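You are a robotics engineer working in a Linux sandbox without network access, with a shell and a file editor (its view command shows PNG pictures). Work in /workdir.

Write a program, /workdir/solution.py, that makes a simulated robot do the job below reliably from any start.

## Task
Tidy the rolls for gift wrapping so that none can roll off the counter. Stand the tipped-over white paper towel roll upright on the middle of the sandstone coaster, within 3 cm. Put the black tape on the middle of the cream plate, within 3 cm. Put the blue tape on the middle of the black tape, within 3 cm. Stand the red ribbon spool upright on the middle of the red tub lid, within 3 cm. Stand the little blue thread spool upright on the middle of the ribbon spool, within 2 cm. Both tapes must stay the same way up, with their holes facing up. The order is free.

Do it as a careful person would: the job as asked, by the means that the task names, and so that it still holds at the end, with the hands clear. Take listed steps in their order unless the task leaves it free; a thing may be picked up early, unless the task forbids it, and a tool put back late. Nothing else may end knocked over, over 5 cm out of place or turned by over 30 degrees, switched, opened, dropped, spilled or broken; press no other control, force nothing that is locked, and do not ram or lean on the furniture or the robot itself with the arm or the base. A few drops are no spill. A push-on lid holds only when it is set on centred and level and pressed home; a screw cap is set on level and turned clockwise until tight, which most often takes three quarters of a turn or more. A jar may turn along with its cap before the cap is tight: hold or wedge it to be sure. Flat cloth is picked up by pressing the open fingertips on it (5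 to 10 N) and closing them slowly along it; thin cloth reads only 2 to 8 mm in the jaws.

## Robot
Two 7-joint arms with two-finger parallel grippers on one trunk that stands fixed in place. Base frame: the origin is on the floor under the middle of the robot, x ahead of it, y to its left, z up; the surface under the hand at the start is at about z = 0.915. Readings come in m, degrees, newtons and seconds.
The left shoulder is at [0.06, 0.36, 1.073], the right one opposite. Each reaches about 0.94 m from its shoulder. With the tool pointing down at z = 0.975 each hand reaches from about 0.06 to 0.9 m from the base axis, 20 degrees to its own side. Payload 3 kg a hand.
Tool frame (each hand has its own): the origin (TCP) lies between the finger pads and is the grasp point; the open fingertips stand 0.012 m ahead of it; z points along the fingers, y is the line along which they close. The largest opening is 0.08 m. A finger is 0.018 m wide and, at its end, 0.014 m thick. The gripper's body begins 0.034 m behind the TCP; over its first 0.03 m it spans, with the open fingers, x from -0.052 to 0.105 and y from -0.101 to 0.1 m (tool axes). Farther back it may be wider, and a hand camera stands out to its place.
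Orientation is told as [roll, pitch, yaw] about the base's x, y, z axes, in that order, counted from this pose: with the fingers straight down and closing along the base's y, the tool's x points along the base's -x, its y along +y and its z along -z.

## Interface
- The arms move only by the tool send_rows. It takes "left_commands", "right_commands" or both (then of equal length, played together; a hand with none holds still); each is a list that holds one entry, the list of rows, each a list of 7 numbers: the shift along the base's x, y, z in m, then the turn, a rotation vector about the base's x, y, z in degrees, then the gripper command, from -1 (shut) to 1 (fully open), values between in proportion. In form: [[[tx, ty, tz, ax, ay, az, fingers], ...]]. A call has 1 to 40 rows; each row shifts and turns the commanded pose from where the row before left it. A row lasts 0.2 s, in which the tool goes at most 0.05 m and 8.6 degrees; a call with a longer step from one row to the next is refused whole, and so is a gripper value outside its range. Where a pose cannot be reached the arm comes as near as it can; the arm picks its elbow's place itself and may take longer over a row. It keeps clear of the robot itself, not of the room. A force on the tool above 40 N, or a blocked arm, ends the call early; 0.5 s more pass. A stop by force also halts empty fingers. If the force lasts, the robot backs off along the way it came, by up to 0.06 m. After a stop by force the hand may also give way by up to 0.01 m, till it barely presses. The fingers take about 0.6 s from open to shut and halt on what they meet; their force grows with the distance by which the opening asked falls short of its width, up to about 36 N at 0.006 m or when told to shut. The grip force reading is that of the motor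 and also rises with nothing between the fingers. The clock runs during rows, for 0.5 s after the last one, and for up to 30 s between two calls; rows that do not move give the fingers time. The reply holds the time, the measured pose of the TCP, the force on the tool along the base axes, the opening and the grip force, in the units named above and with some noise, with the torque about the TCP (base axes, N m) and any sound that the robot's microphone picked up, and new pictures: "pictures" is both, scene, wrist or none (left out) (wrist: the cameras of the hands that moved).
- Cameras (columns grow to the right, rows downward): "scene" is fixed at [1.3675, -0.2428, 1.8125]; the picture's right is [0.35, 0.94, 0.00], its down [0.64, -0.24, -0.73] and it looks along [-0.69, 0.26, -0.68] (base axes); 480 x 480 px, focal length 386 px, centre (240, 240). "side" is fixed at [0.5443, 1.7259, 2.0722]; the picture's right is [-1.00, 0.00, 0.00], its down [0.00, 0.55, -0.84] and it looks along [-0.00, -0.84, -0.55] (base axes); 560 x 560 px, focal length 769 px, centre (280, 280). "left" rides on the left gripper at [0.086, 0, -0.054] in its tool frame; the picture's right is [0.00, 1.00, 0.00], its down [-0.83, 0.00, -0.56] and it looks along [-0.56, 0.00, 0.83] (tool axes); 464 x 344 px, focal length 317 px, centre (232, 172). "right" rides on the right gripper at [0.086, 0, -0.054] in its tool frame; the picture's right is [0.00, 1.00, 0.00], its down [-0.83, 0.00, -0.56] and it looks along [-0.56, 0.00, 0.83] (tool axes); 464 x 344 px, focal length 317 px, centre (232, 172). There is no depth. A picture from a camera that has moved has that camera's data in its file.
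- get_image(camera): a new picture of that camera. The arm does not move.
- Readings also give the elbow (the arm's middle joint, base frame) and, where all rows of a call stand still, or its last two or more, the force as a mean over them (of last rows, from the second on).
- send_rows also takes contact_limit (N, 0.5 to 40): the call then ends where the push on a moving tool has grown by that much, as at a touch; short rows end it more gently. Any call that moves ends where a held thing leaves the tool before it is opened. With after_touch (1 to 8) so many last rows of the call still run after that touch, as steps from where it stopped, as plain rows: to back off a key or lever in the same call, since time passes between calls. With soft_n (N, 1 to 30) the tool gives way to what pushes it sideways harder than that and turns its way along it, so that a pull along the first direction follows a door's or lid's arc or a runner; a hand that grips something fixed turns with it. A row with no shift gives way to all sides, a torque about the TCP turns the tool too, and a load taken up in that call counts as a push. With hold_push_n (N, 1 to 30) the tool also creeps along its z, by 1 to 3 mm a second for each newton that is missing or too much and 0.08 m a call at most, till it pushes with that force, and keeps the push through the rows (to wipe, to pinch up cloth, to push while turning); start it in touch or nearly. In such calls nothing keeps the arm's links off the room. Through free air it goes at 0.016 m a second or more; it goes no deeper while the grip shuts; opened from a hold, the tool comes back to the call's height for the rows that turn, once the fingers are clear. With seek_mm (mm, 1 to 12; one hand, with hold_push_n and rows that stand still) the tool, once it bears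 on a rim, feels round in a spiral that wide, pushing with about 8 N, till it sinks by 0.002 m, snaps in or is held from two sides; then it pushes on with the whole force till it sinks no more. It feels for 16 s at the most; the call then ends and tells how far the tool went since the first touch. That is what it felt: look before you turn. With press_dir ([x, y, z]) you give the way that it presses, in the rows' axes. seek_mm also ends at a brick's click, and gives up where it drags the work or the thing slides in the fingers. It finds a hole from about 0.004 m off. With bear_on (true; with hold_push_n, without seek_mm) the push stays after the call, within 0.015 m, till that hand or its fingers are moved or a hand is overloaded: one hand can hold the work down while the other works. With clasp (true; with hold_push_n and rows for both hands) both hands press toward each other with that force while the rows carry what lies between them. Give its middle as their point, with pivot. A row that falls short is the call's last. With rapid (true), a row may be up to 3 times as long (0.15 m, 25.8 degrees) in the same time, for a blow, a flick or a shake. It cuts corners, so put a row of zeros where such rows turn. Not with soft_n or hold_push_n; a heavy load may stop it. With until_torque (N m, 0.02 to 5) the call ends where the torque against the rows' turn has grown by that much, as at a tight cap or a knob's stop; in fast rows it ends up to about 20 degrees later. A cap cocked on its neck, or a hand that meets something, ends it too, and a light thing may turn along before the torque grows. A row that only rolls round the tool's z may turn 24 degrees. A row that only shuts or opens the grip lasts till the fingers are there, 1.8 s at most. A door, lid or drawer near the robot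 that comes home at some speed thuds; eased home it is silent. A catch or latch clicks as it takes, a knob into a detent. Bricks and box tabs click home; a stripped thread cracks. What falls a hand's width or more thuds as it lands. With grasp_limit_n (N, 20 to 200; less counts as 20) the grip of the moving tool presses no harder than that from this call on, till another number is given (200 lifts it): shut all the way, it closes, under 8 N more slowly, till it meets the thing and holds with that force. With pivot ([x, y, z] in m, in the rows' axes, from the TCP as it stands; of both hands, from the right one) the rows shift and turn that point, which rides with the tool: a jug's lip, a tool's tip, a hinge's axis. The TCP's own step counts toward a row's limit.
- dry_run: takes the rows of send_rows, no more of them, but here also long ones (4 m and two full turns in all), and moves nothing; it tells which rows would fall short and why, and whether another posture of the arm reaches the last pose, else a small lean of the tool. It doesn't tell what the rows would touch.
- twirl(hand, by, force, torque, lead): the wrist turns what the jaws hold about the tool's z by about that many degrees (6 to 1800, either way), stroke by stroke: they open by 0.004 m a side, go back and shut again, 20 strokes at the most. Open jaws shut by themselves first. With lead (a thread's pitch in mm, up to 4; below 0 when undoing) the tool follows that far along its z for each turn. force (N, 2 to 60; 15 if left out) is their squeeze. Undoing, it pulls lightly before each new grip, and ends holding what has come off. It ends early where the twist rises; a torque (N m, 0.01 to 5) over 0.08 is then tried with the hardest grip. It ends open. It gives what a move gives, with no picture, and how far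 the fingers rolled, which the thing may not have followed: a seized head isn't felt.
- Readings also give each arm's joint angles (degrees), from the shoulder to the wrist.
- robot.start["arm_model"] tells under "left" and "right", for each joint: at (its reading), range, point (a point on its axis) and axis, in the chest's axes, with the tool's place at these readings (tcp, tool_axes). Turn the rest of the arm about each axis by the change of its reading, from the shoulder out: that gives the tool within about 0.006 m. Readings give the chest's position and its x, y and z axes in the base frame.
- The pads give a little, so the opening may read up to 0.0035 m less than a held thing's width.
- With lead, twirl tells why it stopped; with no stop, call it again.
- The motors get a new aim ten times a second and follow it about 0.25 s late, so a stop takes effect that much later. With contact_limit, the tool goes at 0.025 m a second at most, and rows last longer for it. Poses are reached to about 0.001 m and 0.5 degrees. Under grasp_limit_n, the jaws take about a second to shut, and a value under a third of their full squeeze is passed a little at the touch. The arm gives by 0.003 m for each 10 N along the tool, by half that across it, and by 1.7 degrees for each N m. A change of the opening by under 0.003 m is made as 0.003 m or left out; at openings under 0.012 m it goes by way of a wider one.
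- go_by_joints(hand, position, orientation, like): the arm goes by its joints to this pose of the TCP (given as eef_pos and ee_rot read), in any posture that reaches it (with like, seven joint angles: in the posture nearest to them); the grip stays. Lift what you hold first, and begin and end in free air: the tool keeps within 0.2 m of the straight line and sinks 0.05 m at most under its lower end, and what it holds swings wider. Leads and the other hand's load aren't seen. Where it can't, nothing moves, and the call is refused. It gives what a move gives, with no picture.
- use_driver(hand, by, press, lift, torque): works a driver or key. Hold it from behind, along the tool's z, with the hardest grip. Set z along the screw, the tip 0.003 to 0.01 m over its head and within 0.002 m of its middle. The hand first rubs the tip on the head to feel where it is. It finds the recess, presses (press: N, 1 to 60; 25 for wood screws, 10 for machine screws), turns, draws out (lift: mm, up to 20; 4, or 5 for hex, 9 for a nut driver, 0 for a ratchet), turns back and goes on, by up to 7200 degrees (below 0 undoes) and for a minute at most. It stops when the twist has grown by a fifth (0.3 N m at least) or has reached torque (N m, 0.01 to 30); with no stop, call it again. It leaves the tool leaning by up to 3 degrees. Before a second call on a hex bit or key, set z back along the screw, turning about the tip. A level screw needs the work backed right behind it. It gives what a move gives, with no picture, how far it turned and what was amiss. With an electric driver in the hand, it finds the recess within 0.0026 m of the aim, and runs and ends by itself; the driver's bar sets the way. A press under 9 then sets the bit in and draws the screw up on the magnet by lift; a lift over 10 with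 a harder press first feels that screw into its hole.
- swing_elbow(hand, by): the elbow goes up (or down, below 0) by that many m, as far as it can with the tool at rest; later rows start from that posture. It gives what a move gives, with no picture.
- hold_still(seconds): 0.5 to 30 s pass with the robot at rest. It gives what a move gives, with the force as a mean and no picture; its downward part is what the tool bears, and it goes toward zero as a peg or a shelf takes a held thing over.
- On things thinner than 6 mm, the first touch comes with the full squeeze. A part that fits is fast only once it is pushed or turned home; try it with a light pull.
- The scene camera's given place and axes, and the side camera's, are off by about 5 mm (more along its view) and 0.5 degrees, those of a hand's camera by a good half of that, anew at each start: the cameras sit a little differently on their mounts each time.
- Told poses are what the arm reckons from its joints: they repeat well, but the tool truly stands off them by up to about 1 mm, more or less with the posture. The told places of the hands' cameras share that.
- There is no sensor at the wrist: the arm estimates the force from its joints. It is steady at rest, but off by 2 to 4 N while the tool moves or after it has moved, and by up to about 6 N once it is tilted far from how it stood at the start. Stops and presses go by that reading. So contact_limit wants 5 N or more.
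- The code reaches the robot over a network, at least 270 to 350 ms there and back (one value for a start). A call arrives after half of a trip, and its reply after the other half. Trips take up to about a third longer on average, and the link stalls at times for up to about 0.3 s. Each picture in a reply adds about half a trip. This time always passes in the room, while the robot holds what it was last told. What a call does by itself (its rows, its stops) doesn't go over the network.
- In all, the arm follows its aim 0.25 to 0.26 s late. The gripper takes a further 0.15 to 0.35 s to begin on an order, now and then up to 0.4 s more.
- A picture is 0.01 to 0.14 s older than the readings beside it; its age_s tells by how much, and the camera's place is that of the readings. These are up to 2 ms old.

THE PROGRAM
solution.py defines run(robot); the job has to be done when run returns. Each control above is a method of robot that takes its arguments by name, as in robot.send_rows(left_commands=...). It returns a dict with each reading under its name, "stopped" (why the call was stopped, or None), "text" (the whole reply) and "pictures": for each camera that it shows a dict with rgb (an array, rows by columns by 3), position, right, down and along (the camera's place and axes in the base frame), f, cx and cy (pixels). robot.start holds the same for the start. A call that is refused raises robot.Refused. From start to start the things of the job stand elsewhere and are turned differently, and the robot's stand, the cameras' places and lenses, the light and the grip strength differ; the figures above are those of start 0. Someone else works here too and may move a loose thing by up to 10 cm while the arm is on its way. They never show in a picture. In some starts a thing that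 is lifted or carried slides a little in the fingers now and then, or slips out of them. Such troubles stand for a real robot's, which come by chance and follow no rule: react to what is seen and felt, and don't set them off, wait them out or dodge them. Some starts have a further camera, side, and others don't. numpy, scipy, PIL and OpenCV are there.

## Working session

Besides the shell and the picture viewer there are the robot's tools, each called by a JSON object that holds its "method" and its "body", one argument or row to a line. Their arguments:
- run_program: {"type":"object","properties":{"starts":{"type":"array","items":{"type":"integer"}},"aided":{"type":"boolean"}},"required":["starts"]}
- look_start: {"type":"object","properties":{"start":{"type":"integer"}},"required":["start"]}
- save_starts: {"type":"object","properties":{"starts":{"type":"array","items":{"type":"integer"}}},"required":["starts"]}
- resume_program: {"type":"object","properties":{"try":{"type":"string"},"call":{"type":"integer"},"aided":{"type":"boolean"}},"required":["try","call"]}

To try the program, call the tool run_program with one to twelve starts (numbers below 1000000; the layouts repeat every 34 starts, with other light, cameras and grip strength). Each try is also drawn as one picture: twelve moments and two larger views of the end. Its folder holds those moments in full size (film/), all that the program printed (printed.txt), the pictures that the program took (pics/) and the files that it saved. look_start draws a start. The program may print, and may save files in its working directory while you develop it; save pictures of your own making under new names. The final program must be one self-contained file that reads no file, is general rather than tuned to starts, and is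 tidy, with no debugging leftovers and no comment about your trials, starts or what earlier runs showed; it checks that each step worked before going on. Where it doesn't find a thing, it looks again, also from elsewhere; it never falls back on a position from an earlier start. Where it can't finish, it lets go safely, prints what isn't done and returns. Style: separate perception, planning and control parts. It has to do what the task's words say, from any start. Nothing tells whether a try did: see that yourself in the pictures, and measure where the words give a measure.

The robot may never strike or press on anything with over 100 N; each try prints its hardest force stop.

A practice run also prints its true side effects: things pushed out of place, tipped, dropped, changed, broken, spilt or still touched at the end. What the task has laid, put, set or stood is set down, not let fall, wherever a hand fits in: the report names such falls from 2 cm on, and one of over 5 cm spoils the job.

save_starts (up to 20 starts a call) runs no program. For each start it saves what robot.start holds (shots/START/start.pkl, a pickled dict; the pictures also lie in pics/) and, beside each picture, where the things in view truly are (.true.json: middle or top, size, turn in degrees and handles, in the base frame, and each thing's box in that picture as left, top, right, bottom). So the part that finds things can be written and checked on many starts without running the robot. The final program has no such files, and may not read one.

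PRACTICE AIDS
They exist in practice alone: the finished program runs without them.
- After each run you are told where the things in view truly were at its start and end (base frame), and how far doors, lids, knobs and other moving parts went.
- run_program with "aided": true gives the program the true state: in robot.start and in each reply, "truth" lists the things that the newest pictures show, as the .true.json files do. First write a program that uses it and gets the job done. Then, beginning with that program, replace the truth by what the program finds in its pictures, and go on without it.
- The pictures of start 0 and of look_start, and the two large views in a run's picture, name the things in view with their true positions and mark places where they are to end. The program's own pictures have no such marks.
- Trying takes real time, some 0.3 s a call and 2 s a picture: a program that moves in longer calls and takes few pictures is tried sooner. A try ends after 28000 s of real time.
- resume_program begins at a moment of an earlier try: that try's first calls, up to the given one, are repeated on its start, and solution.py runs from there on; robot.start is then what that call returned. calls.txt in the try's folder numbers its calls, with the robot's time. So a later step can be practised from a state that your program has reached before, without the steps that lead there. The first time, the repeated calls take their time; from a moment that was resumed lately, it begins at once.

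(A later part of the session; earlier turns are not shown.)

```bash
cd /workdir && cmp solution.py final_043.py && echo same && wc -l solution.py && cat diag.py && ls -d */ | head -30 && ls tries 2>/dev/null | tail -20
```

```text
same
1956 solution.py
import pickle
def run(robot):
    s = robot.start
    print(s.get('text'))
    pickle.dump({k: v for k, v in s.items() if k != 'pictures'}, open('state.pkl', 'wb'))
    for c in ('scene', 'side', 'right', 'left'):
        robot.get_image(camera=c)
gl/
pics/
runs/
shots/
src/
src_018/
src_019/
src_020/
src_029/
src_030/
src_038/
start0/
```

```bash
cd /workdir && ls runs | tail -20 && ls runs/043_start270 && cat runs/043_start270/printed.txt | head -40 && sed -n '40,52p;74,82p;130,148p' runs/043_start270/calls.txt
```

```text
041_start14
041_start18
041_start22
041_start27
041_start31
041_start5
041_start9
042_start1
043_start264
043_start265
043_start266
043_start267
043_start268
043_start269
043_start270
043_start271
043_start272
043_start273
043_start274
043_start275
calls.txt
film
film.png
pics
printed.txt
solution.py
Done: the black tape upright on the middle of the plate
Done: the blue tape upright on the middle of the black tape
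Done: the ribbon spool upright on the middle of the tub lid
Done: the thread spool upright on the middle of the ribbon spool
Done: the paper towel roll upright on the middle of the coaster
40 79.3 s get_image
41 79.9 s get_image
42 82.7 s send_rows
43 83.0 s get_image
44 83.5 s get_image
45 84.0 s get_image
46 84.5 s get_image
47 86.9 s send_rows
48 89.2 s send_rows
49 90.2 s send_rows
50 91.8 s send_rows
51 93.5 s send_rows
52 93.8 s get_image
74 137.8 s get_image
75 138.4 s get_image
76 138.9 s get_image
77 141.3 s send_rows
78 143.5 s send_rows
79 144.6 s send_rows
80 146.2 s send_rows
81 147.7 s send_rows
82 148.0 s get_image
130 251.2 s get_image
131 251.7 s get_image
132 254.4 s send_rows
133 254.8 s get_image
134 255.3 s get_image
135 255.9 s get_image
136 256.4 s get_image
137 258.7 s send_rows
138 260.0 s send_rows
139 261.6 s send_rows
140 262.9 s send_rows
141 264.5 s send_rows
142 265.6 s send_rows
143 267.2 s send_rows
144 268.7 s send_rows
145 269.1 s get_image
146 269.6 s get_image
147 275.6 s send_rows
148 276.8 s swing_elbow
```

```bash
cd /workdir && ls src && cat src/h_job.py
```

```text
a_common.py
b_camera.py
c_things.py
d_relief.py
d_sight.py
e_arm.py
f_plan.py
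g_rig.py
h_job.py


# ======================================================================================
# The job
# ======================================================================================

@dataclass(frozen=True)
class Step:
    kind: Kind
    base: Kind
    tolerance: float

    def __str__(self):
        return f'the {self.kind.name} upright on the middle of the {self.base.name}'


PILES = ((Step(BLACK_TAPE, PLATE, 0.03), Step(BLUE_TAPE, BLACK_TAPE, 0.03)),
         (Step(RIBBON, LID, 0.03), Step(THREAD, RIBBON, 0.02)),
         (Step(ROLL, COASTER, 0.03),))
STEPS = sum(PILES, ())
ATTEMPTS = 8

# Poses (x, y, z, pitch, yaw) of the left hand; the right hand takes their mirror images.
SURVEY = ((0.44, 0.21, 1.40, 20, -10), (0.43, 0.58, 1.40, 20, 0), (0.58, 0.64, 1.36, 15, -65),
          (0.77, 0.58, 1.34, 38, -145), (0.79, 0.28, 1.35, 38, -172), (0.60, 0.42, 1.36, 10, -110),
          (0.56, 0.22, 1.36, 5, -30))
REST = (0.40, 0.52, 1.36, 10, 0)
COUNTER_MIDDLE, COUNTER_EXTENT = np.array([0.62, 0., COUNTER_Z]), (0.42, 0.8)


def mirrored(hand, x, y, z, pitch, yaw):
    return Pose.from_reading([x, SIDE[hand] * y, z], [0, pitch, SIDE[hand] * yaw])


class Job:
    """Ties perception, planning and control together."""

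    def __init__(self, robot):
        self.rig = Rig(robot)
        self.cameras, self.scene = Cameras(self.rig), Scene(self.rig)
        self.things, self.lost = self.scene.things, self.scene.lost
        self.planner, self.dropped = None, set()

    # ---- Looking -----------------------------------------------------------------------

    def sweep(self, take):
        """Shots of the whole counter, taken with both hands well above everything on it."""
        self.rig.move_both({hand: self.rig.pose(hand).at_height(1.35) for hand in HANDS})
        shots = []
        for pose in SURVEY:
            self.rig.move_both({hand: mirrored(hand, *pose) for hand in HANDS})
            shots += [take(hand) for hand in HANDS]
        self.rig.move_both({hand: mirrored(hand, *REST) for hand in HANDS})
        for hand in HANDS:
            self.rig.raise_elbow(hand)
        return shots + [take(camera) for camera in self.cameras.fixed]

    def survey(self):
        shots = self.cameras.calibrated(self.sweep(self.cameras.raw))
        from_hands = [shot for shot in shots if shot.camera in HANDS]
        for kind in (PLATE, COASTER, LID) + MOVABLE:
            self.scene.find(kind, from_hands, COUNTER_MIDDLE, COUNTER_EXTENT)
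        self.planner = Planner(self.rig, Clutter(Relief(shots, self.things.values())), self.things)

    def turn_to(self, target, hands=HANDS, seen_from=()):
        """Point the camera of the nearer of these hands at the target. Returns that hand, in a list."""
        for hand in sorted(hands, key=lambda hand: -SIDE[hand] * target.centre[1]):
            pose = self.planner.viewpoint(hand, target, seen_from)
            if pose:
                self.go(hand, pose)
                return [hand]
        return []

    def find_again(self, kind):
        """Look for a thing from several sides of where it should be, and then everywhere."""
        shots, found = [], None
        if kind in self.things:
            spot = self.things[kind]
            for extent in (None, 0.16, 0.32):
                shots += self.cameras.take(self.turn_to(spot, seen_from=[shot.origin for shot in shots]))
                if extent and (found := self.scene.find(kind, shots, spot.centre, extent)):
                    break
        if not found:
            self.rest()
            shots += self.sweep(self.cameras.take_one)
            if not self.scene.find(kind, shots, COUNTER_MIDDLE, COUNTER_EXTENT):
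                raise Setback(f'the {kind.name} is nowhere to be seen')
        self.scene.look_closely(kind, shots)

    def sight(self, kind, cameras):
        """Where a thing is now, or None. If it has moved, it is followed for as long as it still does."""
        misses = 0
        for _ in range(8):
            before = self.things[kind]
            seen = self.scene.track(kind, self.cameras.take(cameras))
            misses += not seen
            if misses > 1 or seen and gap(seen.centre, before.centre) < 0.006:
                break
        return seen

    def still_at(self, base, seat, tolerance, watcher):
        """Whether the base under a load is where it was. If it is hidden, the free hand looks again."""
        seen = self.sight(base, self.cameras.names)
        if not seen:
            self.turn_to(self.things[base], [watcher], [self.rig.pose(watcher).to_base(CAMERA_PLACE)])
            seen = self.sight(base, self.cameras.names)
        if not seen:
            raise Setback(f'the {base.name} is not where it was')
        return gap(seen.seat, seat) < tolerance

    # ---- Moving ------------------------------------------------------------------------

    def go(self, hand, pose):
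        cost, waypoints, _ = self.planner.route(hand, pose, FULL_OPENING)
        if cost > BARRED:
            raise Setback(f'the {hand} hand has no clear way')
        self.rig.move(hand, waypoints)

    def rest(self, hands=HANDS):
        for hand in sorted(hands, key=lambda hand: -self.rig.pose(hand).p[2]):
            pose = mirrored(hand, *REST)
            if np.linalg.norm(self.rig.pose(hand).p - pose.p) > 0.02:
                self.rig.move(hand, self.planner.route(hand, pose, FULL_OPENING)[1])
                self.rig.raise_elbow(hand)

    def approach(self, hand, kind, grasp):
        """Come up to a thing while watching it. Returns the grasp as last aimed; None if it has moved."""
        planned = self.things[kind]
        self.rig.jaws[hand] = clear_opening(kind)
        self.go(hand, grasp.back(grasp.look_from))
        for distance in (grasp.pause_at, grasp.pause_at - 0.008):
            seen = self.sight(kind, [hand] + self.cameras.fixed * (kind is ROLL))
            aimed = grasp.following(planned, seen or planned)
            shift, swing = grasp.pose.step_to(aimed.pose)
            if not seen or np.linalg.norm(shift) > 0.015 or np.linalg.norm(swing) > 8:
                return None
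            self.rig.move(hand, [aimed.back(distance)], self.rig.CAREFUL)
        return aimed

    def grip(self, hand, kind, pose):
        """Go in and shut the jaws. Returns whether they hold the thing."""
        rig = self.rig
        if not rig.ease_in(hand, pose):
            return False
        rig.set_jaws(hand, 0.)
        if rig.fits(hand, self.things[kind].into_tool(rig.pose(hand))):
            return True
        rig.set_jaws(hand, clear_opening(kind))
        return False

    def pick(self, hand, kind, grasp):
        """Take a thing and lift it. After a miss it is looked for again, and taken in another way."""
        rig, place = self.rig, self.things[kind].centre
        aimed = self.approach(hand, kind, grasp)
        if not (aimed and self.grip(hand, kind, aimed.pose)):
            self.lost.add(kind)
            self.planner.failed_grasps.append((place, grasp.pose))
            rig.move(hand, [(aimed or grasp).back(grasp.look_from)], rig.CAREFUL)
            raise Setback(f'the {kind.name} is not {"between the jaws" if aimed else "where it was"}')
        rig.loads[hand] = self.things.pop(kind).into_tool(rig.pose(hand))
        rig.move(hand, [aimed.lifted()], rig.CAREFUL)

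    def draw_out(self, thing):
        """Hook a tape by its hole and draw it into the open. Returns False if there is no way."""
        way = self.planner.way_out(thing)
        if not way:
            return False
        rig, (hand, (above, inside, out, _)) = self.rig, way
        rig.jaws[hand] = 0.
        self.go(hand, above)
        self.lost.add(thing.kind)
        for _ in range(3 if rig.ease_in(hand, inside) else 0):
            if rig.ease_in(hand, out):
                break
        rig.move(hand, [backed(rig.pose(hand), 0.06)], rig.CAREFUL)
        rig.set_jaws(hand, FULL_OPENING)
        return True

    def has_slid(self, hand, goal, seat):
        """Whether the roll has slid down in the jaws, so that it stands before the hand is at the goal."""
        rig = self.rig
        if not rig.touch(hand, goal):
            return False
        rig.loads[hand] = rig.held(hand).resting_at(seat[2]).into_tool(rig.pose(hand))
        rig.move(hand, [rig.pose(hand).shifted(UP * LIFT)], rig.CAREFUL)
        return True

    def has_turned(self, hand, seat):
        """Whether the roll is seen to have turned in the jaws. Let go aslant, it would fall over."""
        rig, load = self.rig, self.rig.loads[hand]
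        self.turn_to(Thing(COASTER, seat), [other(hand)])
        shots = self.cameras.take(self.cameras.names)
        rig.loads[hand] = seen_in_jaws(shots, rig.pose(hand), load, rig.opening(hand))
        return rig.loads[hand].axis @ load.axis < np.cos(np.radians(4))

    def carry(self, hand, seat, as_it_is=False):
        """Bring the load to a little above the seat. Returns False if there is no way."""
        for _ in range(4):
            self.rest([other(hand)])
            cost, _, waypoints = self.planner.best_release(hand, seat, as_it_is)
            if cost > BARRED:
                return False
            if as_it_is or self.rig.loads[hand].kind is not ROLL:
                self.rig.move(hand, waypoints)
                return True
            self.rig.move(hand, waypoints[:-1])
            if not (self.has_slid(hand, waypoints[-1], seat) or self.has_turned(hand, seat)):
                return True
        return False

    def over(self, hand, seat, height):
        """The hand's pose with the load at this height over the seat."""
        return rested_on(self.rig.pose(hand), self.rig.loads[hand], seat).shifted(UP * height)

    def line_up(self, hand, base):
        """Bring the load close over the middle of the base, wherever that is by then."""
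        for tolerance in (0.01, 0.013, 0.016, 0.019):
            seat = self.things[base].seat
            if not self.carry(hand, seat):
                raise Setback(f'the {base.name} cannot be reached with this grasp')
            self.turn_to(self.things[base], [other(hand)])
            if self.still_at(base, seat, tolerance, other(hand)):
                self.rig.feel(hand, self.over(hand, seat, 0.018), 6)
                if self.still_at(base, seat, tolerance, other(hand)):
                    return seat
                self.rig.move(hand, [self.over(hand, seat, LIFT)], self.rig.CAREFUL)
        raise Setback(f'the {base.name} keeps moving')

    def set_down(self, hand, seat):
        """Lower the load until it is felt to stand, let go and draw back."""
        rig, load, down = self.rig, self.rig.loads[hand], self.over(hand, seat, 0)
        if not rig.touch(hand, down.shifted(-UP * 0.016), down.p[2]):
            rig.move(hand, [down.shifted(UP * LIFT)], rig.CAREFUL)
            raise Setback(f'nothing was felt under the {load.kind.name}')
        if load.kind.wound and rig.pose(hand).p[2] > down.p[2] + 0.002:
            # A spool that has slid down hangs on the pads by its end, and could stay on one of them.
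            rig.set_jaws(hand, rig.opening(hand) + 0.004)
            rig.feel(hand, down, 6)
        self.dropped.discard(load.kind)
        self.let_go(hand, load.out_of_tool(down))

    def let_go(self, hand, thing):
        """Open the jaws on the thing, which is then in doubt until it is seen, and draw back."""
        rig, kind = self.rig, thing.kind
        rig.loads[hand], self.things[kind] = None, thing
        self.lost.add(kind)
        rig.set_jaws(hand, clear_opening(kind))
        for by in (0.014, 0.046):
            rig.move(hand, [backed(rig.pose(hand), by)], rig.CAREFUL)
        if farther := self.planner.retreat(hand, 0.06):
            rig.move(hand, [farther], rig.LADEN)

    def spare_places(self, thing, near):
        """Pairs of a spot on the open counter and whether a lying thing is to stay lying there."""
        spots = self.planner.free_spots(thing.kind, near)
        return [(spot, as_it_is) for as_it_is in (False, True)[:1 + (thing.lean > 55)] for spot in spots]

    def put_aside(self, hand, places=None):
        held = self.rig.held(hand)
        for spot, as_it_is in places or self.spare_places(held, held.centre):
            if self.carry(hand, spot, as_it_is):
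                return self.set_down(hand, spot)
        raise Setback(f'there is no room for the {held.kind.name}')

    def lower_anywhere(self, hand):
        """Lower the load where it is until it is felt to rest on something."""
        held = self.rig.held(hand)
        down = self.over(hand, np.r_[held.centre[:2], COUNTER_Z], 0)
        if not self.rig.touch(hand, down):
            self.rig.touch(hand, down.at_height(COUNTER_Z))
        self.dropped.add(held.kind)
        self.let_go(hand, self.rig.held(hand))

    def give_up_load(self, hand):
        """Open a hand whose load is gone. What fell has to be set down properly, wherever it landed."""
        held = self.rig.held(hand)
        self.dropped.add(held.kind)
        self.let_go(hand, held.resting_at(self.planner.floor_under(held)))

    def free_hands(self):
        """Leave no hand holding anything, nor shut after its load has slipped out."""
        for hand, way in itertools.product(HANDS, (self.put_aside, self.lower_anywhere, self.give_up_load)):
            if self.rig.loads[hand]:
                self.rig.set_jaws(hand, 0.)
                self.guarded(self.give_up_load if self.rig.is_empty(hand) else way, hand)

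    # ---- Deciding ----------------------------------------------------------------------

    def guarded(self, action, *arguments):
        """Run an action. Whatever goes wrong in it is told, and the job goes on from there."""
        try:
            action(*arguments)
        except Exception as trouble:
            print(f'{self.rig.reading["time_s"]:.0f} s: {trouble}')

    def done(self, step):
        thing, base = self.things.get(step.kind), self.things.get(step.base)
        return bool(thing and base and not self.lost & {step.kind, step.base} and thing.lean < 10
                    and rests_on(thing, base) and gap(thing.centre, base.centre) < 0.7 * step.tolerance)

    def in_the_way(self, step):
        """A thing that has to go first, because it lies on the one to be moved or on its place."""
        seat = self.things[step.base].seat
        goal = Thing(step.kind, seat + UP * step.kind.height / 2)
        others = [thing for kind, thing in self.things.items()
                  if kind in MOVABLE and kind not in (step.kind, step.base)]
        blocking = self.scene.pile_on(self.things[step.kind]) + [
            thing for thing in others if thing.centre[2] > seat[2]
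            and distance_from(goal, np.r_[thing.rims(), [thing.centre]]).min() < 0]
        return max(blocking, key=lambda thing: thing.centre[2], default=None)

    def move_aside(self, thing, toward):
        for place in self.spare_places(thing, toward):
            plan = self.planner.transfer(thing, *place)
            if plan:
                self.pick(plan.hand, thing.kind, plan.grasp)
                return self.put_aside(plan.hand, [place])
        self.lost.add(thing.kind)
        if not self.draw_out(thing):
            raise Setback(f'there is no way to move the {thing.kind.name}')

    def attempt(self, step):
        """Carry out a step, or else move the thing that hinders it."""
        for kind in (step.base, step.kind):
            if kind in self.lost:
                self.find_again(kind)
        if self.done(step) and step.kind not in self.dropped:
            return
        thing, base = self.things[step.kind], self.things[step.base]
        self.rest()
        blocker = self.in_the_way(step)
        if blocker:
            return self.move_aside(blocker, blocker.centre)
        plan = self.planner.transfer(thing, base.seat)
        if not plan:
            return self.move_aside(thing, (thing.centre + base.centre) / 2)
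        if plan.grasp.cost > TIGHT and self.draw_out(thing):
            return
        easier, spot = self.planner.stopover(thing, base.seat, plan)
        if easier:
            self.pick(easier.hand, step.kind, easier.grasp)
            return self.put_aside(easier.hand, [(spot, False)])
        self.pick(plan.hand, step.kind, plan.grasp)
        self.set_down(plan.hand, self.line_up(plan.hand, step.base))
        self.scene.confirm(step.kind, self.cameras.take(HANDS))

    def inspect(self):
        """Look at each finished pile once more, from the top down."""
        self.rest()
        for pile in PILES:
            steps = [step for step in pile if self.done(step)]
            if not steps:
                continue
            shots = self.cameras.take(self.turn_to(self.things[steps[-1].kind]) + self.cameras.fixed)
            for step in steps:
                if step.kind.radius < 0.9 * step.base.radius:
                    self.scene.track(step.base, shots)
            self.scene.confirm(steps[-1].kind, shots)
        self.rest()

    def next_step(self, tries):
        """The first step that is not done, unless it or the one that it builds on was given up."""
        for pile in PILES:
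            step = next((step for step in pile if not self.done(step)
                         or step.kind in self.dropped and tries[step] < ATTEMPTS / 2), None)
            if step and tries[step] < ATTEMPTS:
                return step
        return None

    def work(self):
        """Go on until a last look at the piles leaves nothing that can still be done."""
        self.survey()
        tries, inspected = dict.fromkeys(STEPS, 0), False
        while (step := self.next_step(tries)) or not inspected:
            inspected = step is None
            if step:
                tries[step] += 1
                self.guarded(self.attempt, step)
            else:
                self.guarded(self.inspect)
            self.free_hands()
        self.guarded(self.rest)


def run(robot):
    job = Job(robot)
    job.guarded(job.work)
    for step in STEPS:
        print(f'{"Done" if job.done(step) else "NOT done"}: {step}')
```

```bash
cd /workdir && cat src/g_rig.py && cat build.sh && cat runs/043_start270/calls.txt | grep -v get_image | awk '{printf "%s:%s:%s  ", $1,$2,substr($4,1,5)} END{print ""}'
```

```text
# ======================================================================================
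# Control: moving the arms and the jaws
# ======================================================================================

class Setback(Exception):
    """A step did not work out; the job looks again and starts the step anew."""


class Rig:
    """The robot, with its last readings and what each hand holds (in its tool frame)."""
    FREE, LADEN, CAREFUL = (0.04, 7.), (0.026, 5.5), (0.015, 3.)

    def __init__(self, robot):
        self.robot, self.reading = robot, robot.start
        chest = np.array(robot.start['chest position']), np.array(robot.start['chest axes'])
        self.arms = {hand: Arm(robot.start['arm_model'][hand], *chest) for hand in HANDS}
        self.jaws = dict.fromkeys(HANDS, FULL_OPENING)
        self.loads = dict.fromkeys(HANDS)

    def pose(self, hand):
        return Pose.from_reading(self.reading[f'{hand}_eef_pos'], self.reading[f'{hand}_ee_rot'])

    def posture(self, hand):
        return np.radians(self.reading[f'{hand}_joint angles'])

    def opening(self, hand):
        return self.reading[f'{hand}_grip_width']

    def held(self, hand):
        """What this hand holds, in the base frame, or None."""
        return self.loads[hand] and self.loads[hand].out_of_tool(self.pose(hand))

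    def balls(self, hand):
        (centres,), radii = self.arms[hand].balls(self.posture(hand)[None], self.opening(hand))
        return centres, radii

    def row(self, hand, shift=(0, 0, 0), swing=(0, 0, 0)):
        return [float(value) for value in (*shift, *swing, 2 * self.jaws[hand] / FULL_OPENING - 1)]

    def rows(self, hand, waypoints, pace, least=0):
        rows = []
        for a, b in zip([self.pose(hand)] + waypoints, waypoints):
            shift, swing = a.step_to(b)
            need = max(np.linalg.norm(shift) / pace[0], np.linalg.norm(swing) / pace[1])
            count = max(least, int(np.ceil(need)) if need > 0.01 else 0)
            rows += [self.row(hand, shift / count, swing / count) for _ in range(count)]
        return rows

    def send(self, commands, **options):
        """Play rows for one hand or both. Returns why they were stopped, or None."""
        for first in range(0, max(map(len, commands.values())), 40):
            call = {f'{hand}_commands': [rows[first:first + 40]] for hand, rows in commands.items()}
            self.reading = self.robot.send_rows(**call, **options)
            if self.reading['stopped']:
                return self.reading['stopped']
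        return None

    def move(self, hand, waypoints, pace=None):
        """Move through free air, and make sure of having arrived with the load still in hand."""
        pace = pace or (self.LADEN if self.loads[hand] else self.FREE)
        stopped = self.send({hand: self.rows(hand, waypoints, pace)})
        self.check_load(hand)
        if not stopped and np.degrees(self.posture(hand)[ELBOW]) < STRAIGHT + 1:
            self.bend_elbow(hand)
        shift, swing = self.pose(hand).step_to(waypoints[-1])
        if stopped or np.linalg.norm(shift) > 0.015 or np.linalg.norm(swing) > 6:
            raise Setback(f'the {hand} hand did not arrive ({stopped or "out of reach"})')

    def move_both(self, goals):
        count = max(len(self.rows(hand, [goal], self.FREE)) for hand, goal in goals.items())
        return self.send({hand: self.rows(hand, [goal], self.FREE, count) for hand, goal in goals.items()})

    def feel(self, hand, goal, force):
        """Move gently to the goal or to a touch. Returns whether it was a touch."""
        stopped = self.send({hand: self.rows(hand, [goal], (0.004, 2.))}, contact_limit=force)
        self.check_load(hand)
        return bool(stopped)

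    def touch(self, hand, goal, expected=0.):
        """Feel toward the goal. A touch counts if it is as low as expected, or is felt there twice."""
        before = self.pose(hand).p
        while self.feel(hand, goal, 6):
            now = self.pose(hand).p
            if now[2] < expected + 0.003 or np.linalg.norm(now - before) < 0.003:
                return True
            before = now
        return False

    def ease_in(self, hand, goal):
        """Move gently to the goal. Returns False if something is in the way."""
        return not self.feel(hand, goal, 8) or np.linalg.norm(self.pose(hand).p - goal.p) < 0.005

    def set_jaws(self, hand, opening):
        self.jaws[hand] = opening
        self.send({hand: [self.row(hand)]})

    def fits(self, hand, load):
        """Whether the jaws stand as far apart as this load is wide between them."""
        kind = load.kind
        width = kind.radius - kind.core + 0.003 if kind.core else 2 * (kind.wound_radius or kind.radius)
        width = kind.height if abs(load.axis[1]) > 0.7 else width
        return -0.3 * width - 0.002 < self.opening(hand) - width < 0.007

    def is_empty(self, hand):
        return self.opening(hand) < 0.004

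    def check_load(self, hand):
        load = self.loads[hand]
        if load and ('left the tool' in str(self.reading['stopped']) or self.is_empty(hand)):
            raise Setback(f'the {load.kind.name} slipped')

    def raise_elbow(self, hand):
        with contextlib.suppress(self.robot.Refused):
            self.reading = self.robot.swing_elbow(hand=hand, by=0.3)

    def bend_elbow(self, hand):
        """Bring an arm back that has gone past its full stretch, which only its joints can do."""
        place, like = self.pose(hand).p, np.degrees(self.posture(hand))
        place, like[ELBOW] = place + 0.01 * unit(self.arms[hand].shoulder - place), 50
        with contextlib.suppress(self.robot.Refused):
            self.reading = self.robot.go_by_joints(hand=hand, position=place.tolist(), like=like.tolist(),
                                                   orientation=list(self.reading[f'{hand}_ee_rot']))
cat src/[a-z]_*.py > sol.py
if [ "$1" = dev ]; then cat sol.py dev.py > solution.py; fi
if [ "$1" = final ]; then cp sol.py solution.py; fi
1:1.7:send_  2:3.8:send_  5:7.9:send_  8:11.8:send_  11:16.1:send_  14:19.6:send_  17:23.5:send_  20:28.0:send_  23:32.4:send_  24:33.5:swing  25:34.7:swing  28:58.0:send_  30:60.1:send_  32:61.7:send_  33:64.6:send_  34:66.5:send_  35:68.3:send_  36:75.1:send_  37:78.0:send_  42:82.7:send_  47:86.9:send_  48:89.2:send_  49:90.2:send_  50:91.8:send_  51:93.5:send_  54:97.3:send_  55:98.4:swing  56:103.8:send_  57:105.0:swing  58:108.9:send_  60:111.0:send_  62:112.6:send_  63:115.5:send_  64:117.2:send_  65:119.0:send_  66:128.0:send_  67:132.3:send_  72:137.0:send_  77:141.3:send_  78:143.5:send_  79:144.6:send_  80:146.2:send_  81:147.7:send_  84:152.9:send_  85:154.0:swing  86:157.4:send_  87:158.5:swing  88:163.3:send_  90:165.6:send_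  92:167.1:send_  93:170.0:send_  94:172.2:send_  95:173.9:send_  96:184.7:send_  97:189.5:send_  102:194.2:send_  107:198.8:send_  108:200.0:send_  109:201.1:send_  110:202.8:send_  111:204.4:send_  114:210.3:send_  115:211.4:swing  116:214.7:send_  117:216.1:swing  118:220.9:send_  120:223.1:send_  122:224.7:send_  123:227.5:send_  124:229.1:send_  125:230.9:send_  126:244.3:send_  127:249.8:send_  132:254.4:send_  137:258.7:send_  138:260.0:send_  139:261.6:send_  140:262.9:send_  141:264.5:send_  142:265.6:send_  143:267.2:send_  144:268.7:send_  147:275.6:send_  148:276.8:swing  149:281.4:send_  150:282.5:swing  151:301.7:send_  155:306.9:send_  159:310.0:send_  160:313.4:send_  161:315.8:send_  162:317.4:send_  163:330.4:send_  164:331.5:send_  165:337.6:send_  170:341.6:send_  175:346.3:send_  180:350.7:send_  181:352.2:send_  182:353.3:send_  183:354.9:send_  184:356.3:send_  187:363.5:send_  188:364.7:swing  189:371.1:send_  190:372.2:swing  191:374.9:send_  195:380.7:send_  199:386.1:send_  203:392.5:send_  204:393.8:swing  205:396.3:send_  206:397.5:swing  
```

```bash
cd /workdir && cat > diag2.py <<'EOF'
def run(robot):
    s = robot.start
    print(s.get('stopped'))
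    print(s.get('text'))
EOF
cp diag2.py solution.py
```

```text
(no output)
```

{"method": "resume_program", "body": {
  "try": "043_start270",
  "call": 78
}}

```text
start 270: the program ran to its end; ended at 144 s after 0 calls; force stops 0; side effects: none; picture: runs/044_start270/film.png
truly, at the start (base frame, m): paper towel roll middle [0.769, -0.428, 0.951], turned 76.0 degrees; sandstone coaster middle [0.6, -0.254, 0.918], turned 81.0 degrees; duct tape middle [0.418, -0.246, 0.939], turned 71.0 degrees; side plate middle [0.311, 0.135, 0.924], turned 90.0 degrees; masking tape middle [0.485, 0.447, 0.927], turned 177.0 degrees; ribbon spool middle [0.354, 0.488, 0.935], turned 78.0 degrees; food tub lid middle [0.733, 0.462, 1.013], turned -130.0 degrees; thread spool middle [0.311, 0.313, 0.931], turned -103.0 degrees; gift box lid middle [0.592, 0.009, 1.174], turned -72.0 degrees; pink gift box middle [0.592, 0.009, 1.118], turned -72.0 degrees; gift box lid middle [0.588, 0.005, 1.038], turned -81.0 degrees; food tub middle [0.733, 0.462, 0.961], turned -130.0 degrees; pink gift box middle [0.588, 0.005, 0.981], turned -81.0 degrees; balloons pack middle [0.77, 0.22, 1.024], turned -100.0 degrees; cake candles pack middle [0.756, -0.04, 1.008], turned -84.0 degrees; treat bags pack middle [0.805, -0.07, 1.02], turned -76.0 degrees
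truly, at the end (base frame, m): paper towel roll middle [0.769, -0.428, 0.951], turned 76.0 degrees; sandstone coaster middle [0.6, -0.254, 0.918], turned 81.0 degrees; duct tape middle [0.31, 0.135, 0.946], turned 165.0 degrees; side plate middle [0.311, 0.135, 0.924], turned 90.0 degrees; masking tape middle [0.311, 0.136, 0.982], turned 147.0 degrees; ribbon spool middle [0.354, 0.488, 0.935], turned 78.0 degrees; food tub lid middle [0.733, 0.462, 1.013], turned -130.0 degrees; thread spool middle [0.311, 0.313, 0.931], turned -103.0 degrees; pink gift box middle [0.588, 0.005, 0.981], turned -81.0 degrees; gift box lid middle [0.588, 0.005, 1.038], turned -81.0 degrees; pink gift box middle [0.592, 0.009, 1.118], turned -72.0 degrees; gift box lid middle [0.592, 0.009, 1.174], turned -72.0 degrees; balloons pack middle [0.77, 0.22, 1.024], turned -100.0 degrees
None
time_s: 143.5
left_eef_pos: [0.3502, 0.1594, 0.9876]
left_ee_rot: [-0.3, -0.1, -59.9]
left_force: [0.9, -1.0, -1.1]
left_mean force: [1.6, -0.32, -0.49]
left_ft_torque: [0.31, 0.02, -0.15]
left_grip_width: 0.0536
left_grasp_force: 0.2
left_joint angles: [22.2, -28.6, 13.1, 159.9, 8.8, 48.4, -32.0]
left_elbow: [-0.022, 0.3729, 1.3889]
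right_eef_pos: [0.323, -0.1307, 1.3013]
right_ee_rot: [33.4, 9.8, 38.2]
right_force: [-0.7, -1.3, 0.4]
right_mean force: [-0.82, -1.31, 0.41]
right_ft_torque: [0.04, 0.15, 0.04]
right_grip_width: 0.0536
right_grasp_force: 0.0
right_joint angles: [15.2, -27.8, 4.5, 114.6, 32.7, 110.9, -9.4]
right_elbow: [-0.014, -0.373, 1.391]
left joints allow a turn about the tool's z of: [230.0, -190.0]
chest position: [0.0001, -0.0001, 1.073]
chest axes: [[1.0, 0.0, -0.0001], [0.0, 1.0, 0.0], [0.0001, 0.0, 1.0]]
```

{"method": "resume_program", "body": {
  "try": "043_start270",
  "call": 144
}}

```text
start 270: the program ran to its end; ended at 269 s after 0 calls; force stops 1, the hardest at 40 N; side effects: none; picture: runs/045_start270/film.png
truly, at the start (base frame, m): paper towel roll middle [0.769, -0.428, 0.951], turned 76.0 degrees; sandstone coaster middle [0.6, -0.254, 0.918], turned 81.0 degrees; duct tape middle [0.418, -0.246, 0.939], turned 71.0 degrees; side plate middle [0.311, 0.135, 0.924], turned 90.0 degrees; masking tape middle [0.485, 0.447, 0.927], turned 177.0 degrees; ribbon spool middle [0.354, 0.488, 0.935], turned 78.0 degrees; food tub lid middle [0.733, 0.462, 1.013], turned -130.0 degrees; thread spool middle [0.311, 0.313, 0.931], turned -103.0 degrees; gift box lid middle [0.592, 0.009, 1.174], turned -72.0 degrees; pink gift box middle [0.592, 0.009, 1.118], turned -72.0 degrees; gift box lid middle [0.588, 0.005, 1.038], turned -81.0 degrees; food tub middle [0.733, 0.462, 0.961], turned -130.0 degrees; pink gift box middle [0.588, 0.005, 0.981], turned -81.0 degrees; balloons pack middle [0.77, 0.22, 1.024], turned -100.0 degrees; cake candles pack middle [0.756, -0.04, 1.008], turned -84.0 degrees; treat bags pack middle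 [0.805, -0.07, 1.02], turned -76.0 degrees
truly, at the end (base frame, m): paper towel roll middle [0.769, -0.428, 0.951], turned 76.0 degrees; sandstone coaster middle [0.6, -0.254, 0.918], turned 81.0 degrees; duct tape middle [0.31, 0.135, 0.946], turned 165.0 degrees; side plate middle [0.311, 0.135, 0.924], turned 90.0 degrees; masking tape middle [0.311, 0.136, 0.982], turned 147.0 degrees; ribbon spool middle [0.732, 0.461, 1.038], turned 18.0 degrees; food tub lid middle [0.733, 0.462, 1.013], turned -130.0 degrees; thread spool middle [0.733, 0.462, 1.074], turned 1.0 degrees; gift box lid middle [0.592, 0.009, 1.174], turned -72.0 degrees; food tub middle [0.733, 0.462, 0.961], turned -130.0 degrees; pink gift box middle [0.592, 0.009, 1.118], turned -72.0 degrees; gift box lid middle [0.588, 0.005, 1.038], turned -81.0 degrees; balloons pack middle [0.77, 0.22, 1.024], turned -100.0 degrees; party napkins pack middle [0.85, 0.195, 1.049], turned -82.0 degrees; pink gift box middle [0.588, 0.005, 0.981], turned -81.0 degrees; streamers pack middle [0.807, 0.091, 1.036], turned -90.0 degrees
None
time_s: 268.7
left_eef_pos: [0.7052, 0.5236, 1.1754]
left_ee_rot: [0.1, 34.3, 114.9]
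left_force: [0.1, -1.8, -0.3]
left_ft_torque: [0.25, -0.13, -0.11]
left_grip_width: 0.0594
left_grasp_force: 0.1
left_joint angles: [-16.0, 17.9, -9.2, 84.0, 37.6, 80.8, 83.1]
left_elbow: [0.2241, 0.4207, 1.3488]
right_eef_pos: [0.5651, 0.1269, 1.3416]
right_ee_rot: [-0.2, -21.8, 63.2]
right_force: [0.2, -1.9, -0.3]
right_ft_torque: [0.17, 0.02, 0.03]
right_grip_width: 0.0536
right_grasp_force: 0.2
right_joint angles: [29.8, 21.7, 18.0, 56.3, -0.2, 82.1, -17.8]
right_elbow: [0.212, -0.244, 1.337]
left joints allow a turn about the tool's z of: [290.0, -30.0]
chest position: [0.0001, -0.0001, 1.073]
chest axes: [[1.0, 0.0, -0.0001], [0.0, 1.0, 0.0], [0.0001, 0.0, 1.0]]
stops so far: 1, the hardest at 40 N
```

{"method": "resume_program", "body": {
  "try": "043_start270",
  "call": 141
}}

```text
start 270: the program ran to its end; ended at 265 s after 0 calls; force stops 1, the hardest at 40 N; side effects: none; picture: runs/046_start270/film.png
truly, at the start (base frame, m): paper towel roll middle [0.769, -0.428, 0.951], turned 76.0 degrees; sandstone coaster middle [0.6, -0.254, 0.918], turned 81.0 degrees; duct tape middle [0.418, -0.246, 0.939], turned 71.0 degrees; side plate middle [0.311, 0.135, 0.924], turned 90.0 degrees; masking tape middle [0.485, 0.447, 0.927], turned 177.0 degrees; ribbon spool middle [0.354, 0.488, 0.935], turned 78.0 degrees; food tub lid middle [0.733, 0.462, 1.013], turned -130.0 degrees; thread spool middle [0.311, 0.313, 0.931], turned -103.0 degrees; gift box lid middle [0.592, 0.009, 1.174], turned -72.0 degrees; pink gift box middle [0.592, 0.009, 1.118], turned -72.0 degrees; gift box lid middle [0.588, 0.005, 1.038], turned -81.0 degrees; food tub middle [0.733, 0.462, 0.961], turned -130.0 degrees; pink gift box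 middle [0.588, 0.005, 0.981], turned -81.0 degrees; balloons pack middle [0.77, 0.22, 1.024], turned -100.0 degrees; cake candles pack middle [0.756, -0.04, 1.008], turned -84.0 degrees; treat bags pack middle [0.805, -0.07, 1.02], turned -76.0 degrees
truly, at the end (base frame, m): paper towel roll middle [0.769, -0.428, 0.951], turned 76.0 degrees; sandstone coaster middle [0.6, -0.254, 0.918], turned 81.0 degrees; duct tape middle [0.31, 0.135, 0.946], turned 165.0 degrees; side plate middle [0.311, 0.135, 0.924], turned 90.0 degrees; masking tape middle [0.311, 0.136, 0.982], turned 147.0 degrees; ribbon spool middle [0.732, 0.461, 1.038], turned 18.0 degrees; food tub lid middle [0.733, 0.462, 1.013], turned -130.0 degrees; thread spool middle [0.733, 0.462, 1.074], turned 1.0 degrees; food tub middle [0.733, 0.462, 0.961], turned -130.0 degrees; gift box lid middle [0.592, 0.009, 1.174], turned -72.0 degrees; balloons pack middle [0.77, 0.22, 1.024], turned -100.0 degrees; pink gift box middle [0.592, 0.009, 1.118], turned -72.0 degrees; party napkins pack middle [0.85, 0.195, 1.049], turned -82.0 degrees; gift box lid middle [0.588, 0.005, 1.038], turned -81.0 degrees; streamers pack middle [0.807, 0.091, 1.036], turned -90.0 degrees; pink gift box middle [0.588, 0.005, 0.981], turned -81.0 degrees
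None
time_s: 264.5
left_eef_pos: [0.7336, 0.4629, 1.0764]
left_ee_rot: [0.1, 34.3, 114.9]
left_force: [-0.3, -1.6, 0.0]
left_mean force: [-0.18, -1.54, 0.54]
left_ft_torque: [0.03, -0.24, -0.31]
left_grip_width: 0.0594
left_grasp_force: 0.2
left_joint angles: [-11.2, 21.1, -6.4, 93.4, 40.1, 66.5, 81.0]
left_elbow: [0.245, 0.4059, 1.3379]
right_eef_pos: [0.5648, 0.127, 1.3418]
right_ee_rot: [-0.2, -21.7, 63.2]
right_force: [-0.9, -0.7, -0.4]
right_mean force: [-0.85, -0.77, -0.38]
right_ft_torque: [0.03, -0.13, 0.01]
right_grip_width: 0.0536
right_grasp_force: 0.0
right_joint angles: [29.8, 21.7, 18.0, 56.3, -0.2, 82.1, -17.8]
right_elbow: [0.212, -0.244, 1.338]
left joints allow a turn about the tool's z of: [300.0, -40.0]
chest position: [-0.0, -0.0001, 1.073]
chest axes: [[1.0, 0.0, 0.0], [0.0, 1.0, 0.0], [0.0, 0.0, 1.0]]
stops so far: 1, the hardest at 40 N
```

```bash
cd /workdir && wc -l solution.py final_043.py && cmp final_043.py runs/043_start270/solution.py && echo "backup matches the file that was run" && cmp solution.py diag2.py && echo "solution.py is the diagnostic now"
```

```text
    4 solution.py
 1956 final_043.py
 1960 total
backup matches the file that was run
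solution.py is the diagnostic now
```

{"method": "resume_program", "body": {
  "try": "043_start270",
  "call": 139
}}

```text
start 270: the program ran to its end; ended at 262 s after 0 calls; force stops 1, the hardest at 40 N; side effects: none; picture: runs/047_start270/film.png
truly, at the start (base frame, m): paper towel roll middle [0.769, -0.428, 0.951], turned 76.0 degrees; sandstone coaster middle [0.6, -0.254, 0.918], turned 81.0 degrees; duct tape middle [0.418, -0.246, 0.939], turned 71.0 degrees; side plate middle [0.311, 0.135, 0.924], turned 90.0 degrees; masking tape middle [0.485, 0.447, 0.927], turned 177.0 degrees; ribbon spool middle [0.354, 0.488, 0.935], turned 78.0 degrees; food tub lid middle [0.733, 0.462, 1.013], turned -130.0 degrees; thread spool middle [0.311, 0.313, 0.931], turned -103.0 degrees; gift box lid middle [0.592, 0.009, 1.174], turned -72.0 degrees; pink gift box middle [0.592, 0.009, 1.118], turned -72.0 degrees; gift box lid middle [0.588, 0.005, 1.038], turned -81.0 degrees; food tub middle [0.733, 0.462, 0.961], turned -130.0 degrees; pink gift box middle [0.588, 0.005, 0.981], turned -81.0 degrees; balloons pack middle [0.77, 0.22, 1.024], turned -100.0 degrees; cake candles pack middle [0.756, -0.04, 1.008], turned -84.0 degrees; treat bags pack middle [0.805, -0.07, 1.02], turned -76.0 degrees
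truly, at the end (base frame, m): paper towel roll middle [0.769, -0.428, 0.951], turned 76.0 degrees; sandstone coaster middle [0.6, -0.254, 0.918], turned 81.0 degrees; duct tape middle [0.31, 0.135, 0.946], turned 165.0 degrees; side plate middle [0.311, 0.135, 0.924], turned 90.0 degrees; masking tape middle [0.311, 0.136, 0.982], turned 147.0 degrees; ribbon spool middle [0.732, 0.461, 1.038], turned 18.0 degrees; food tub lid middle [0.733, 0.462, 1.013], turned -130.0 degrees; thread spool middle [0.733, 0.462, 1.074], turned 1.0 degrees; food tub middle [0.733, 0.462, 0.961], turned -130.0 degrees; gift box lid middle [0.592, 0.009, 1.174], turned -72.0 degrees; balloons pack middle [0.77, 0.22, 1.024], turned -100.0 degrees; pink gift box middle [0.592, 0.009, 1.118], turned -72.0 degrees; party napkins pack middle [0.85, 0.195, 1.049], turned -82.0 degrees; gift box lid middle [0.588, 0.005, 1.038], turned -81.0 degrees; streamers pack middle [0.807, 0.091, 1.036], turned -90.0 degrees; pink gift box middle [0.588, 0.005, 0.981], turned -81.0 degrees
None
time_s: 261.6
left_eef_pos: [0.7332, 0.4619, 1.0827]
left_ee_rot: [0.2, 33.8, 115.0]
left_force: [1.3, -1.3, -0.1]
left_mean force: [1.37, -1.2, 0.05]
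left_ft_torque: [0.14, -0.12, -0.18]
left_grip_width: 0.0323
left_grasp_force: 0.2
left_joint angles: [-10.9, 20.7, -6.5, 92.9, 39.4, 67.0, 81.9]
left_elbow: [0.243, 0.4049, 1.3389]
right_eef_pos: [0.5649, 0.127, 1.3418]
right_ee_rot: [-0.2, -21.7, 63.2]
right_force: [-0.9, -0.7, -0.3]
right_mean force: [-0.84, -0.77, -0.35]
right_ft_torque: [0.03, -0.14, 0.0]
right_grip_width: 0.0536
right_grasp_force: 0.0
right_joint angles: [29.8, 21.7, 18.0, 56.3, -0.2, 82.1, -17.8]
right_elbow: [0.212, -0.244, 1.337]
left joints allow a turn about the tool's z of: [300.0, -40.0]
chest position: [-0.0, -0.0001, 1.073]
chest axes: [[1.0, 0.0, 0.0], [0.0, 1.0, 0.0], [0.0, 0.0, 1.0]]
stops so far: 1, the hardest at 40 N
```

{"method": "resume_program", "body": {
  "try": "043_start270",
  "call": 138
}}

```text
start 270: the program ran to its end; ended at 260 s after 0 calls; force stops 1, the hardest at 40 N; side effects: thread spool is still touched; picture: runs/048_start270/film.png
truly, at the start (base frame, m): paper towel roll middle [0.769, -0.428, 0.951], turned 76.0 degrees; sandstone coaster middle [0.6, -0.254, 0.918], turned 81.0 degrees; duct tape middle [0.418, -0.246, 0.939], turned 71.0 degrees; side plate middle [0.311, 0.135, 0.924], turned 90.0 degrees; masking tape middle [0.485, 0.447, 0.927], turned 177.0 degrees; ribbon spool middle [0.354, 0.488, 0.935], turned 78.0 degrees; food tub lid middle [0.733, 0.462, 1.013], turned -130.0 degrees; thread spool middle [0.311, 0.313, 0.931], turned -103.0 degrees; gift box lid middle [0.592, 0.009, 1.174], turned -72.0 degrees; pink gift box middle [0.592, 0.009, 1.118], turned -72.0 degrees; gift box lid middle [0.588, 0.005, 1.038], turned -81.0 degrees; food tub middle [0.733, 0.462, 0.961], turned -130.0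 degrees; pink gift box middle [0.588, 0.005, 0.981], turned -81.0 degrees; balloons pack middle [0.77, 0.22, 1.024], turned -100.0 degrees; cake candles pack middle [0.756, -0.04, 1.008], turned -84.0 degrees; treat bags pack middle [0.805, -0.07, 1.02], turned -76.0 degrees
truly, at the end (base frame, m): paper towel roll middle [0.769, -0.428, 0.951], turned 76.0 degrees; sandstone coaster middle [0.6, -0.254, 0.918], turned 81.0 degrees; duct tape middle [0.31, 0.135, 0.946], turned 165.0 degrees; side plate middle [0.311, 0.135, 0.924], turned 90.0 degrees; masking tape middle [0.311, 0.136, 0.982], turned 147.0 degrees; ribbon spool middle [0.732, 0.461, 1.038], turned 18.0 degrees; food tub lid middle [0.733, 0.462, 1.013], turned -130.0 degrees; thread spool middle [0.733, 0.462, 1.074], turned 1.0 degrees; food tub middle [0.733, 0.462, 0.961], turned -130.0 degrees; gift box lid middle [0.592, 0.009, 1.174], turned -72.0 degrees; balloons pack middle [0.77, 0.22, 1.024], turned -100.0 degrees; pink gift box middle [0.592, 0.009, 1.118], turned -72.0 degrees; party napkins pack middle [0.85, 0.195, 1.049], turned -82.0 degrees; gift box lid middle [0.588, 0.005, 1.038], turned -81.0 degrees; streamers pack middle [0.807, 0.091, 1.036], turned -90.0 degrees; pink gift box middle [0.588, 0.005, 0.981], turned -81.0 degrees
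stopped in row 3 (left hand): the force on the tool changed by as much as was asked; the commanded pose now lies on the row's line, as far along as the tool got
time_s: 260.0
left_eef_pos: [0.7332, 0.4621, 1.0827]
left_ee_rot: [0.2, 33.8, 115.0]
left_force: [1.6, -1.0, 0.6]
left_ft_torque: [0.13, -0.1, -0.19]
left_grip_width: 0.0283
left_grasp_force: 34.7
left_joint angles: [-10.9, 20.7, -6.5, 92.9, 39.4, 67.0, 81.9]
left_elbow: [0.2431, 0.4047, 1.3388]
right_eef_pos: [0.565, 0.1269, 1.3416]
right_ee_rot: [-0.1, -21.7, 63.2]
right_force: [-0.8, -0.6, -0.3]
right_ft_torque: [0.03, -0.12, 0.0]
right_grip_width: 0.0536
right_grasp_force: 0.2
right_joint angles: [29.8, 21.7, 18.0, 56.3, -0.2, 82.1, -17.8]
right_elbow: [0.212, -0.244, 1.337]
left joints allow a turn about the tool's z of: [300.0, -40.0]
chest position: [-0.0, -0.0001, 1.073]
chest axes: [[1.0, 0.0, 0.0], [0.0, 1.0, 0.0], [0.0, 0.0, 1.0]]
stops so far: 1, the hardest at 40 N
stopped in row 3 (left hand): the force on the tool changed by as much as was asked; the commanded pose now lies on the row's line, as far along as the tool got
```

{"method": "resume_program", "body": {
  "try": "043_start270",
  "call": 137
}}

```text
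start 270: the program ran to its end; ended at 259 s after 0 calls; force stops 1, the hardest at 40 N; side effects: thread spool is still touched; picture: runs/049_start270/film.png
truly, at the start (base frame, m): paper towel roll middle [0.769, -0.428, 0.951], turned 76.0 degrees; sandstone coaster middle [0.6, -0.254, 0.918], turned 81.0 degrees; duct tape middle [0.418, -0.246, 0.939], turned 71.0 degrees; side plate middle [0.311, 0.135, 0.924], turned 90.0 degrees; masking tape middle [0.485, 0.447, 0.927], turned 177.0 degrees; ribbon spool middle [0.354, 0.488, 0.935], turned 78.0 degrees; food tub lid middle [0.733, 0.462, 1.013], turned -130.0 degrees; thread spool middle [0.311, 0.313, 0.931], turned -103.0 degrees; gift box lid middle [0.592, 0.009, 1.174], turned -72.0 degrees; pink gift box middle [0.592, 0.009, 1.118], turned -72.0 degrees; gift box lid middle [0.588, 0.005, 1.038], turned -81.0 degrees; food tub middle [0.733, 0.462, 0.961], turned -130.0 degrees; pink gift box middle [0.588, 0.005, 0.981], turned -81.0 degrees; balloons pack middle [0.77, 0.22, 1.024], turned -100.0 degrees; cake candles pack middle [0.756, -0.04, 1.008], turned -84.0 degrees; treat bags pack middle [0.805, -0.07, 1.02], turned -76.0 degrees
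truly, at the end (base frame, m): paper towel roll middle [0.769, -0.428, 0.951], turned 76.0 degrees; sandstone coaster middle [0.6, -0.254, 0.918], turned 81.0 degrees; duct tape middle [0.31, 0.135, 0.946], turned 165.0 degrees; side plate middle [0.311, 0.135, 0.924], turned 90.0 degrees; masking tape middle [0.311, 0.136, 0.982], turned 147.0 degrees; ribbon spool middle [0.732, 0.461, 1.038], turned 18.0 degrees; food tub lid middle [0.733, 0.462, 1.013], turned -130.0 degrees; thread spool middle [0.733, 0.462, 1.074], turned 1.0 degrees; food tub middle [0.733, 0.462, 0.961], turned -130.0 degrees; gift box lid middle [0.592, 0.009, 1.174], turned -72.0 degrees; balloons pack middle [0.77, 0.22, 1.024], turned -100.0 degrees; pink gift box middle [0.592, 0.009, 1.118], turned -72.0 degrees; party napkins pack middle [0.85, 0.195, 1.049], turned -82.0 degrees; gift box lid middle [0.588, 0.005, 1.038], turned -81.0 degrees; streamers pack middle [0.807, 0.091, 1.036], turned -90.0 degrees; pink gift box middle [0.588, 0.005, 0.981], turned -81.0 degrees
stopped in row 6 (left hand): the force on the tool changed by as much as was asked; the commanded pose now lies on the row's line, as far along as the tool got
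time_s: 258.7
left_eef_pos: [0.7334, 0.4619, 1.0827]
left_ee_rot: [0.4, 33.7, 115.1]
left_force: [0.9, -1.3, -0.1]
left_ft_torque: [0.12, -0.1, -0.1]
left_grip_width: 0.0283
left_grasp_force: 34.7
left_joint angles: [-10.9, 20.8, -6.6, 92.7, 39.3, 67.2, 82.1]
left_elbow: [0.2441, 0.4047, 1.3388]
right_eef_pos: [0.565, 0.1268, 1.3416]
right_ee_rot: [-0.1, -21.7, 63.2]
right_force: [-0.6, -1.0, -0.3]
right_ft_torque: [0.06, -0.07, -0.01]
right_grip_width: 0.0536
right_grasp_force: 0.2
right_joint angles: [29.8, 21.7, 18.0, 56.3, -0.2, 82.1, -17.8]
right_elbow: [0.212, -0.244, 1.337]
left joints allow a turn about the tool's z of: [300.0, -40.0]
chest position: [-0.0, -0.0001, 1.073]
chest axes: [[1.0, 0.0, 0.0], [0.0, 1.0, 0.0], [0.0, 0.0, 1.0]]
stops so far: 1, the hardest at 40 N
stopped in row 6 (left hand): the force on the tool changed by as much as was asked; the commanded pose now lies on the row's line, as far along as the tool got
```

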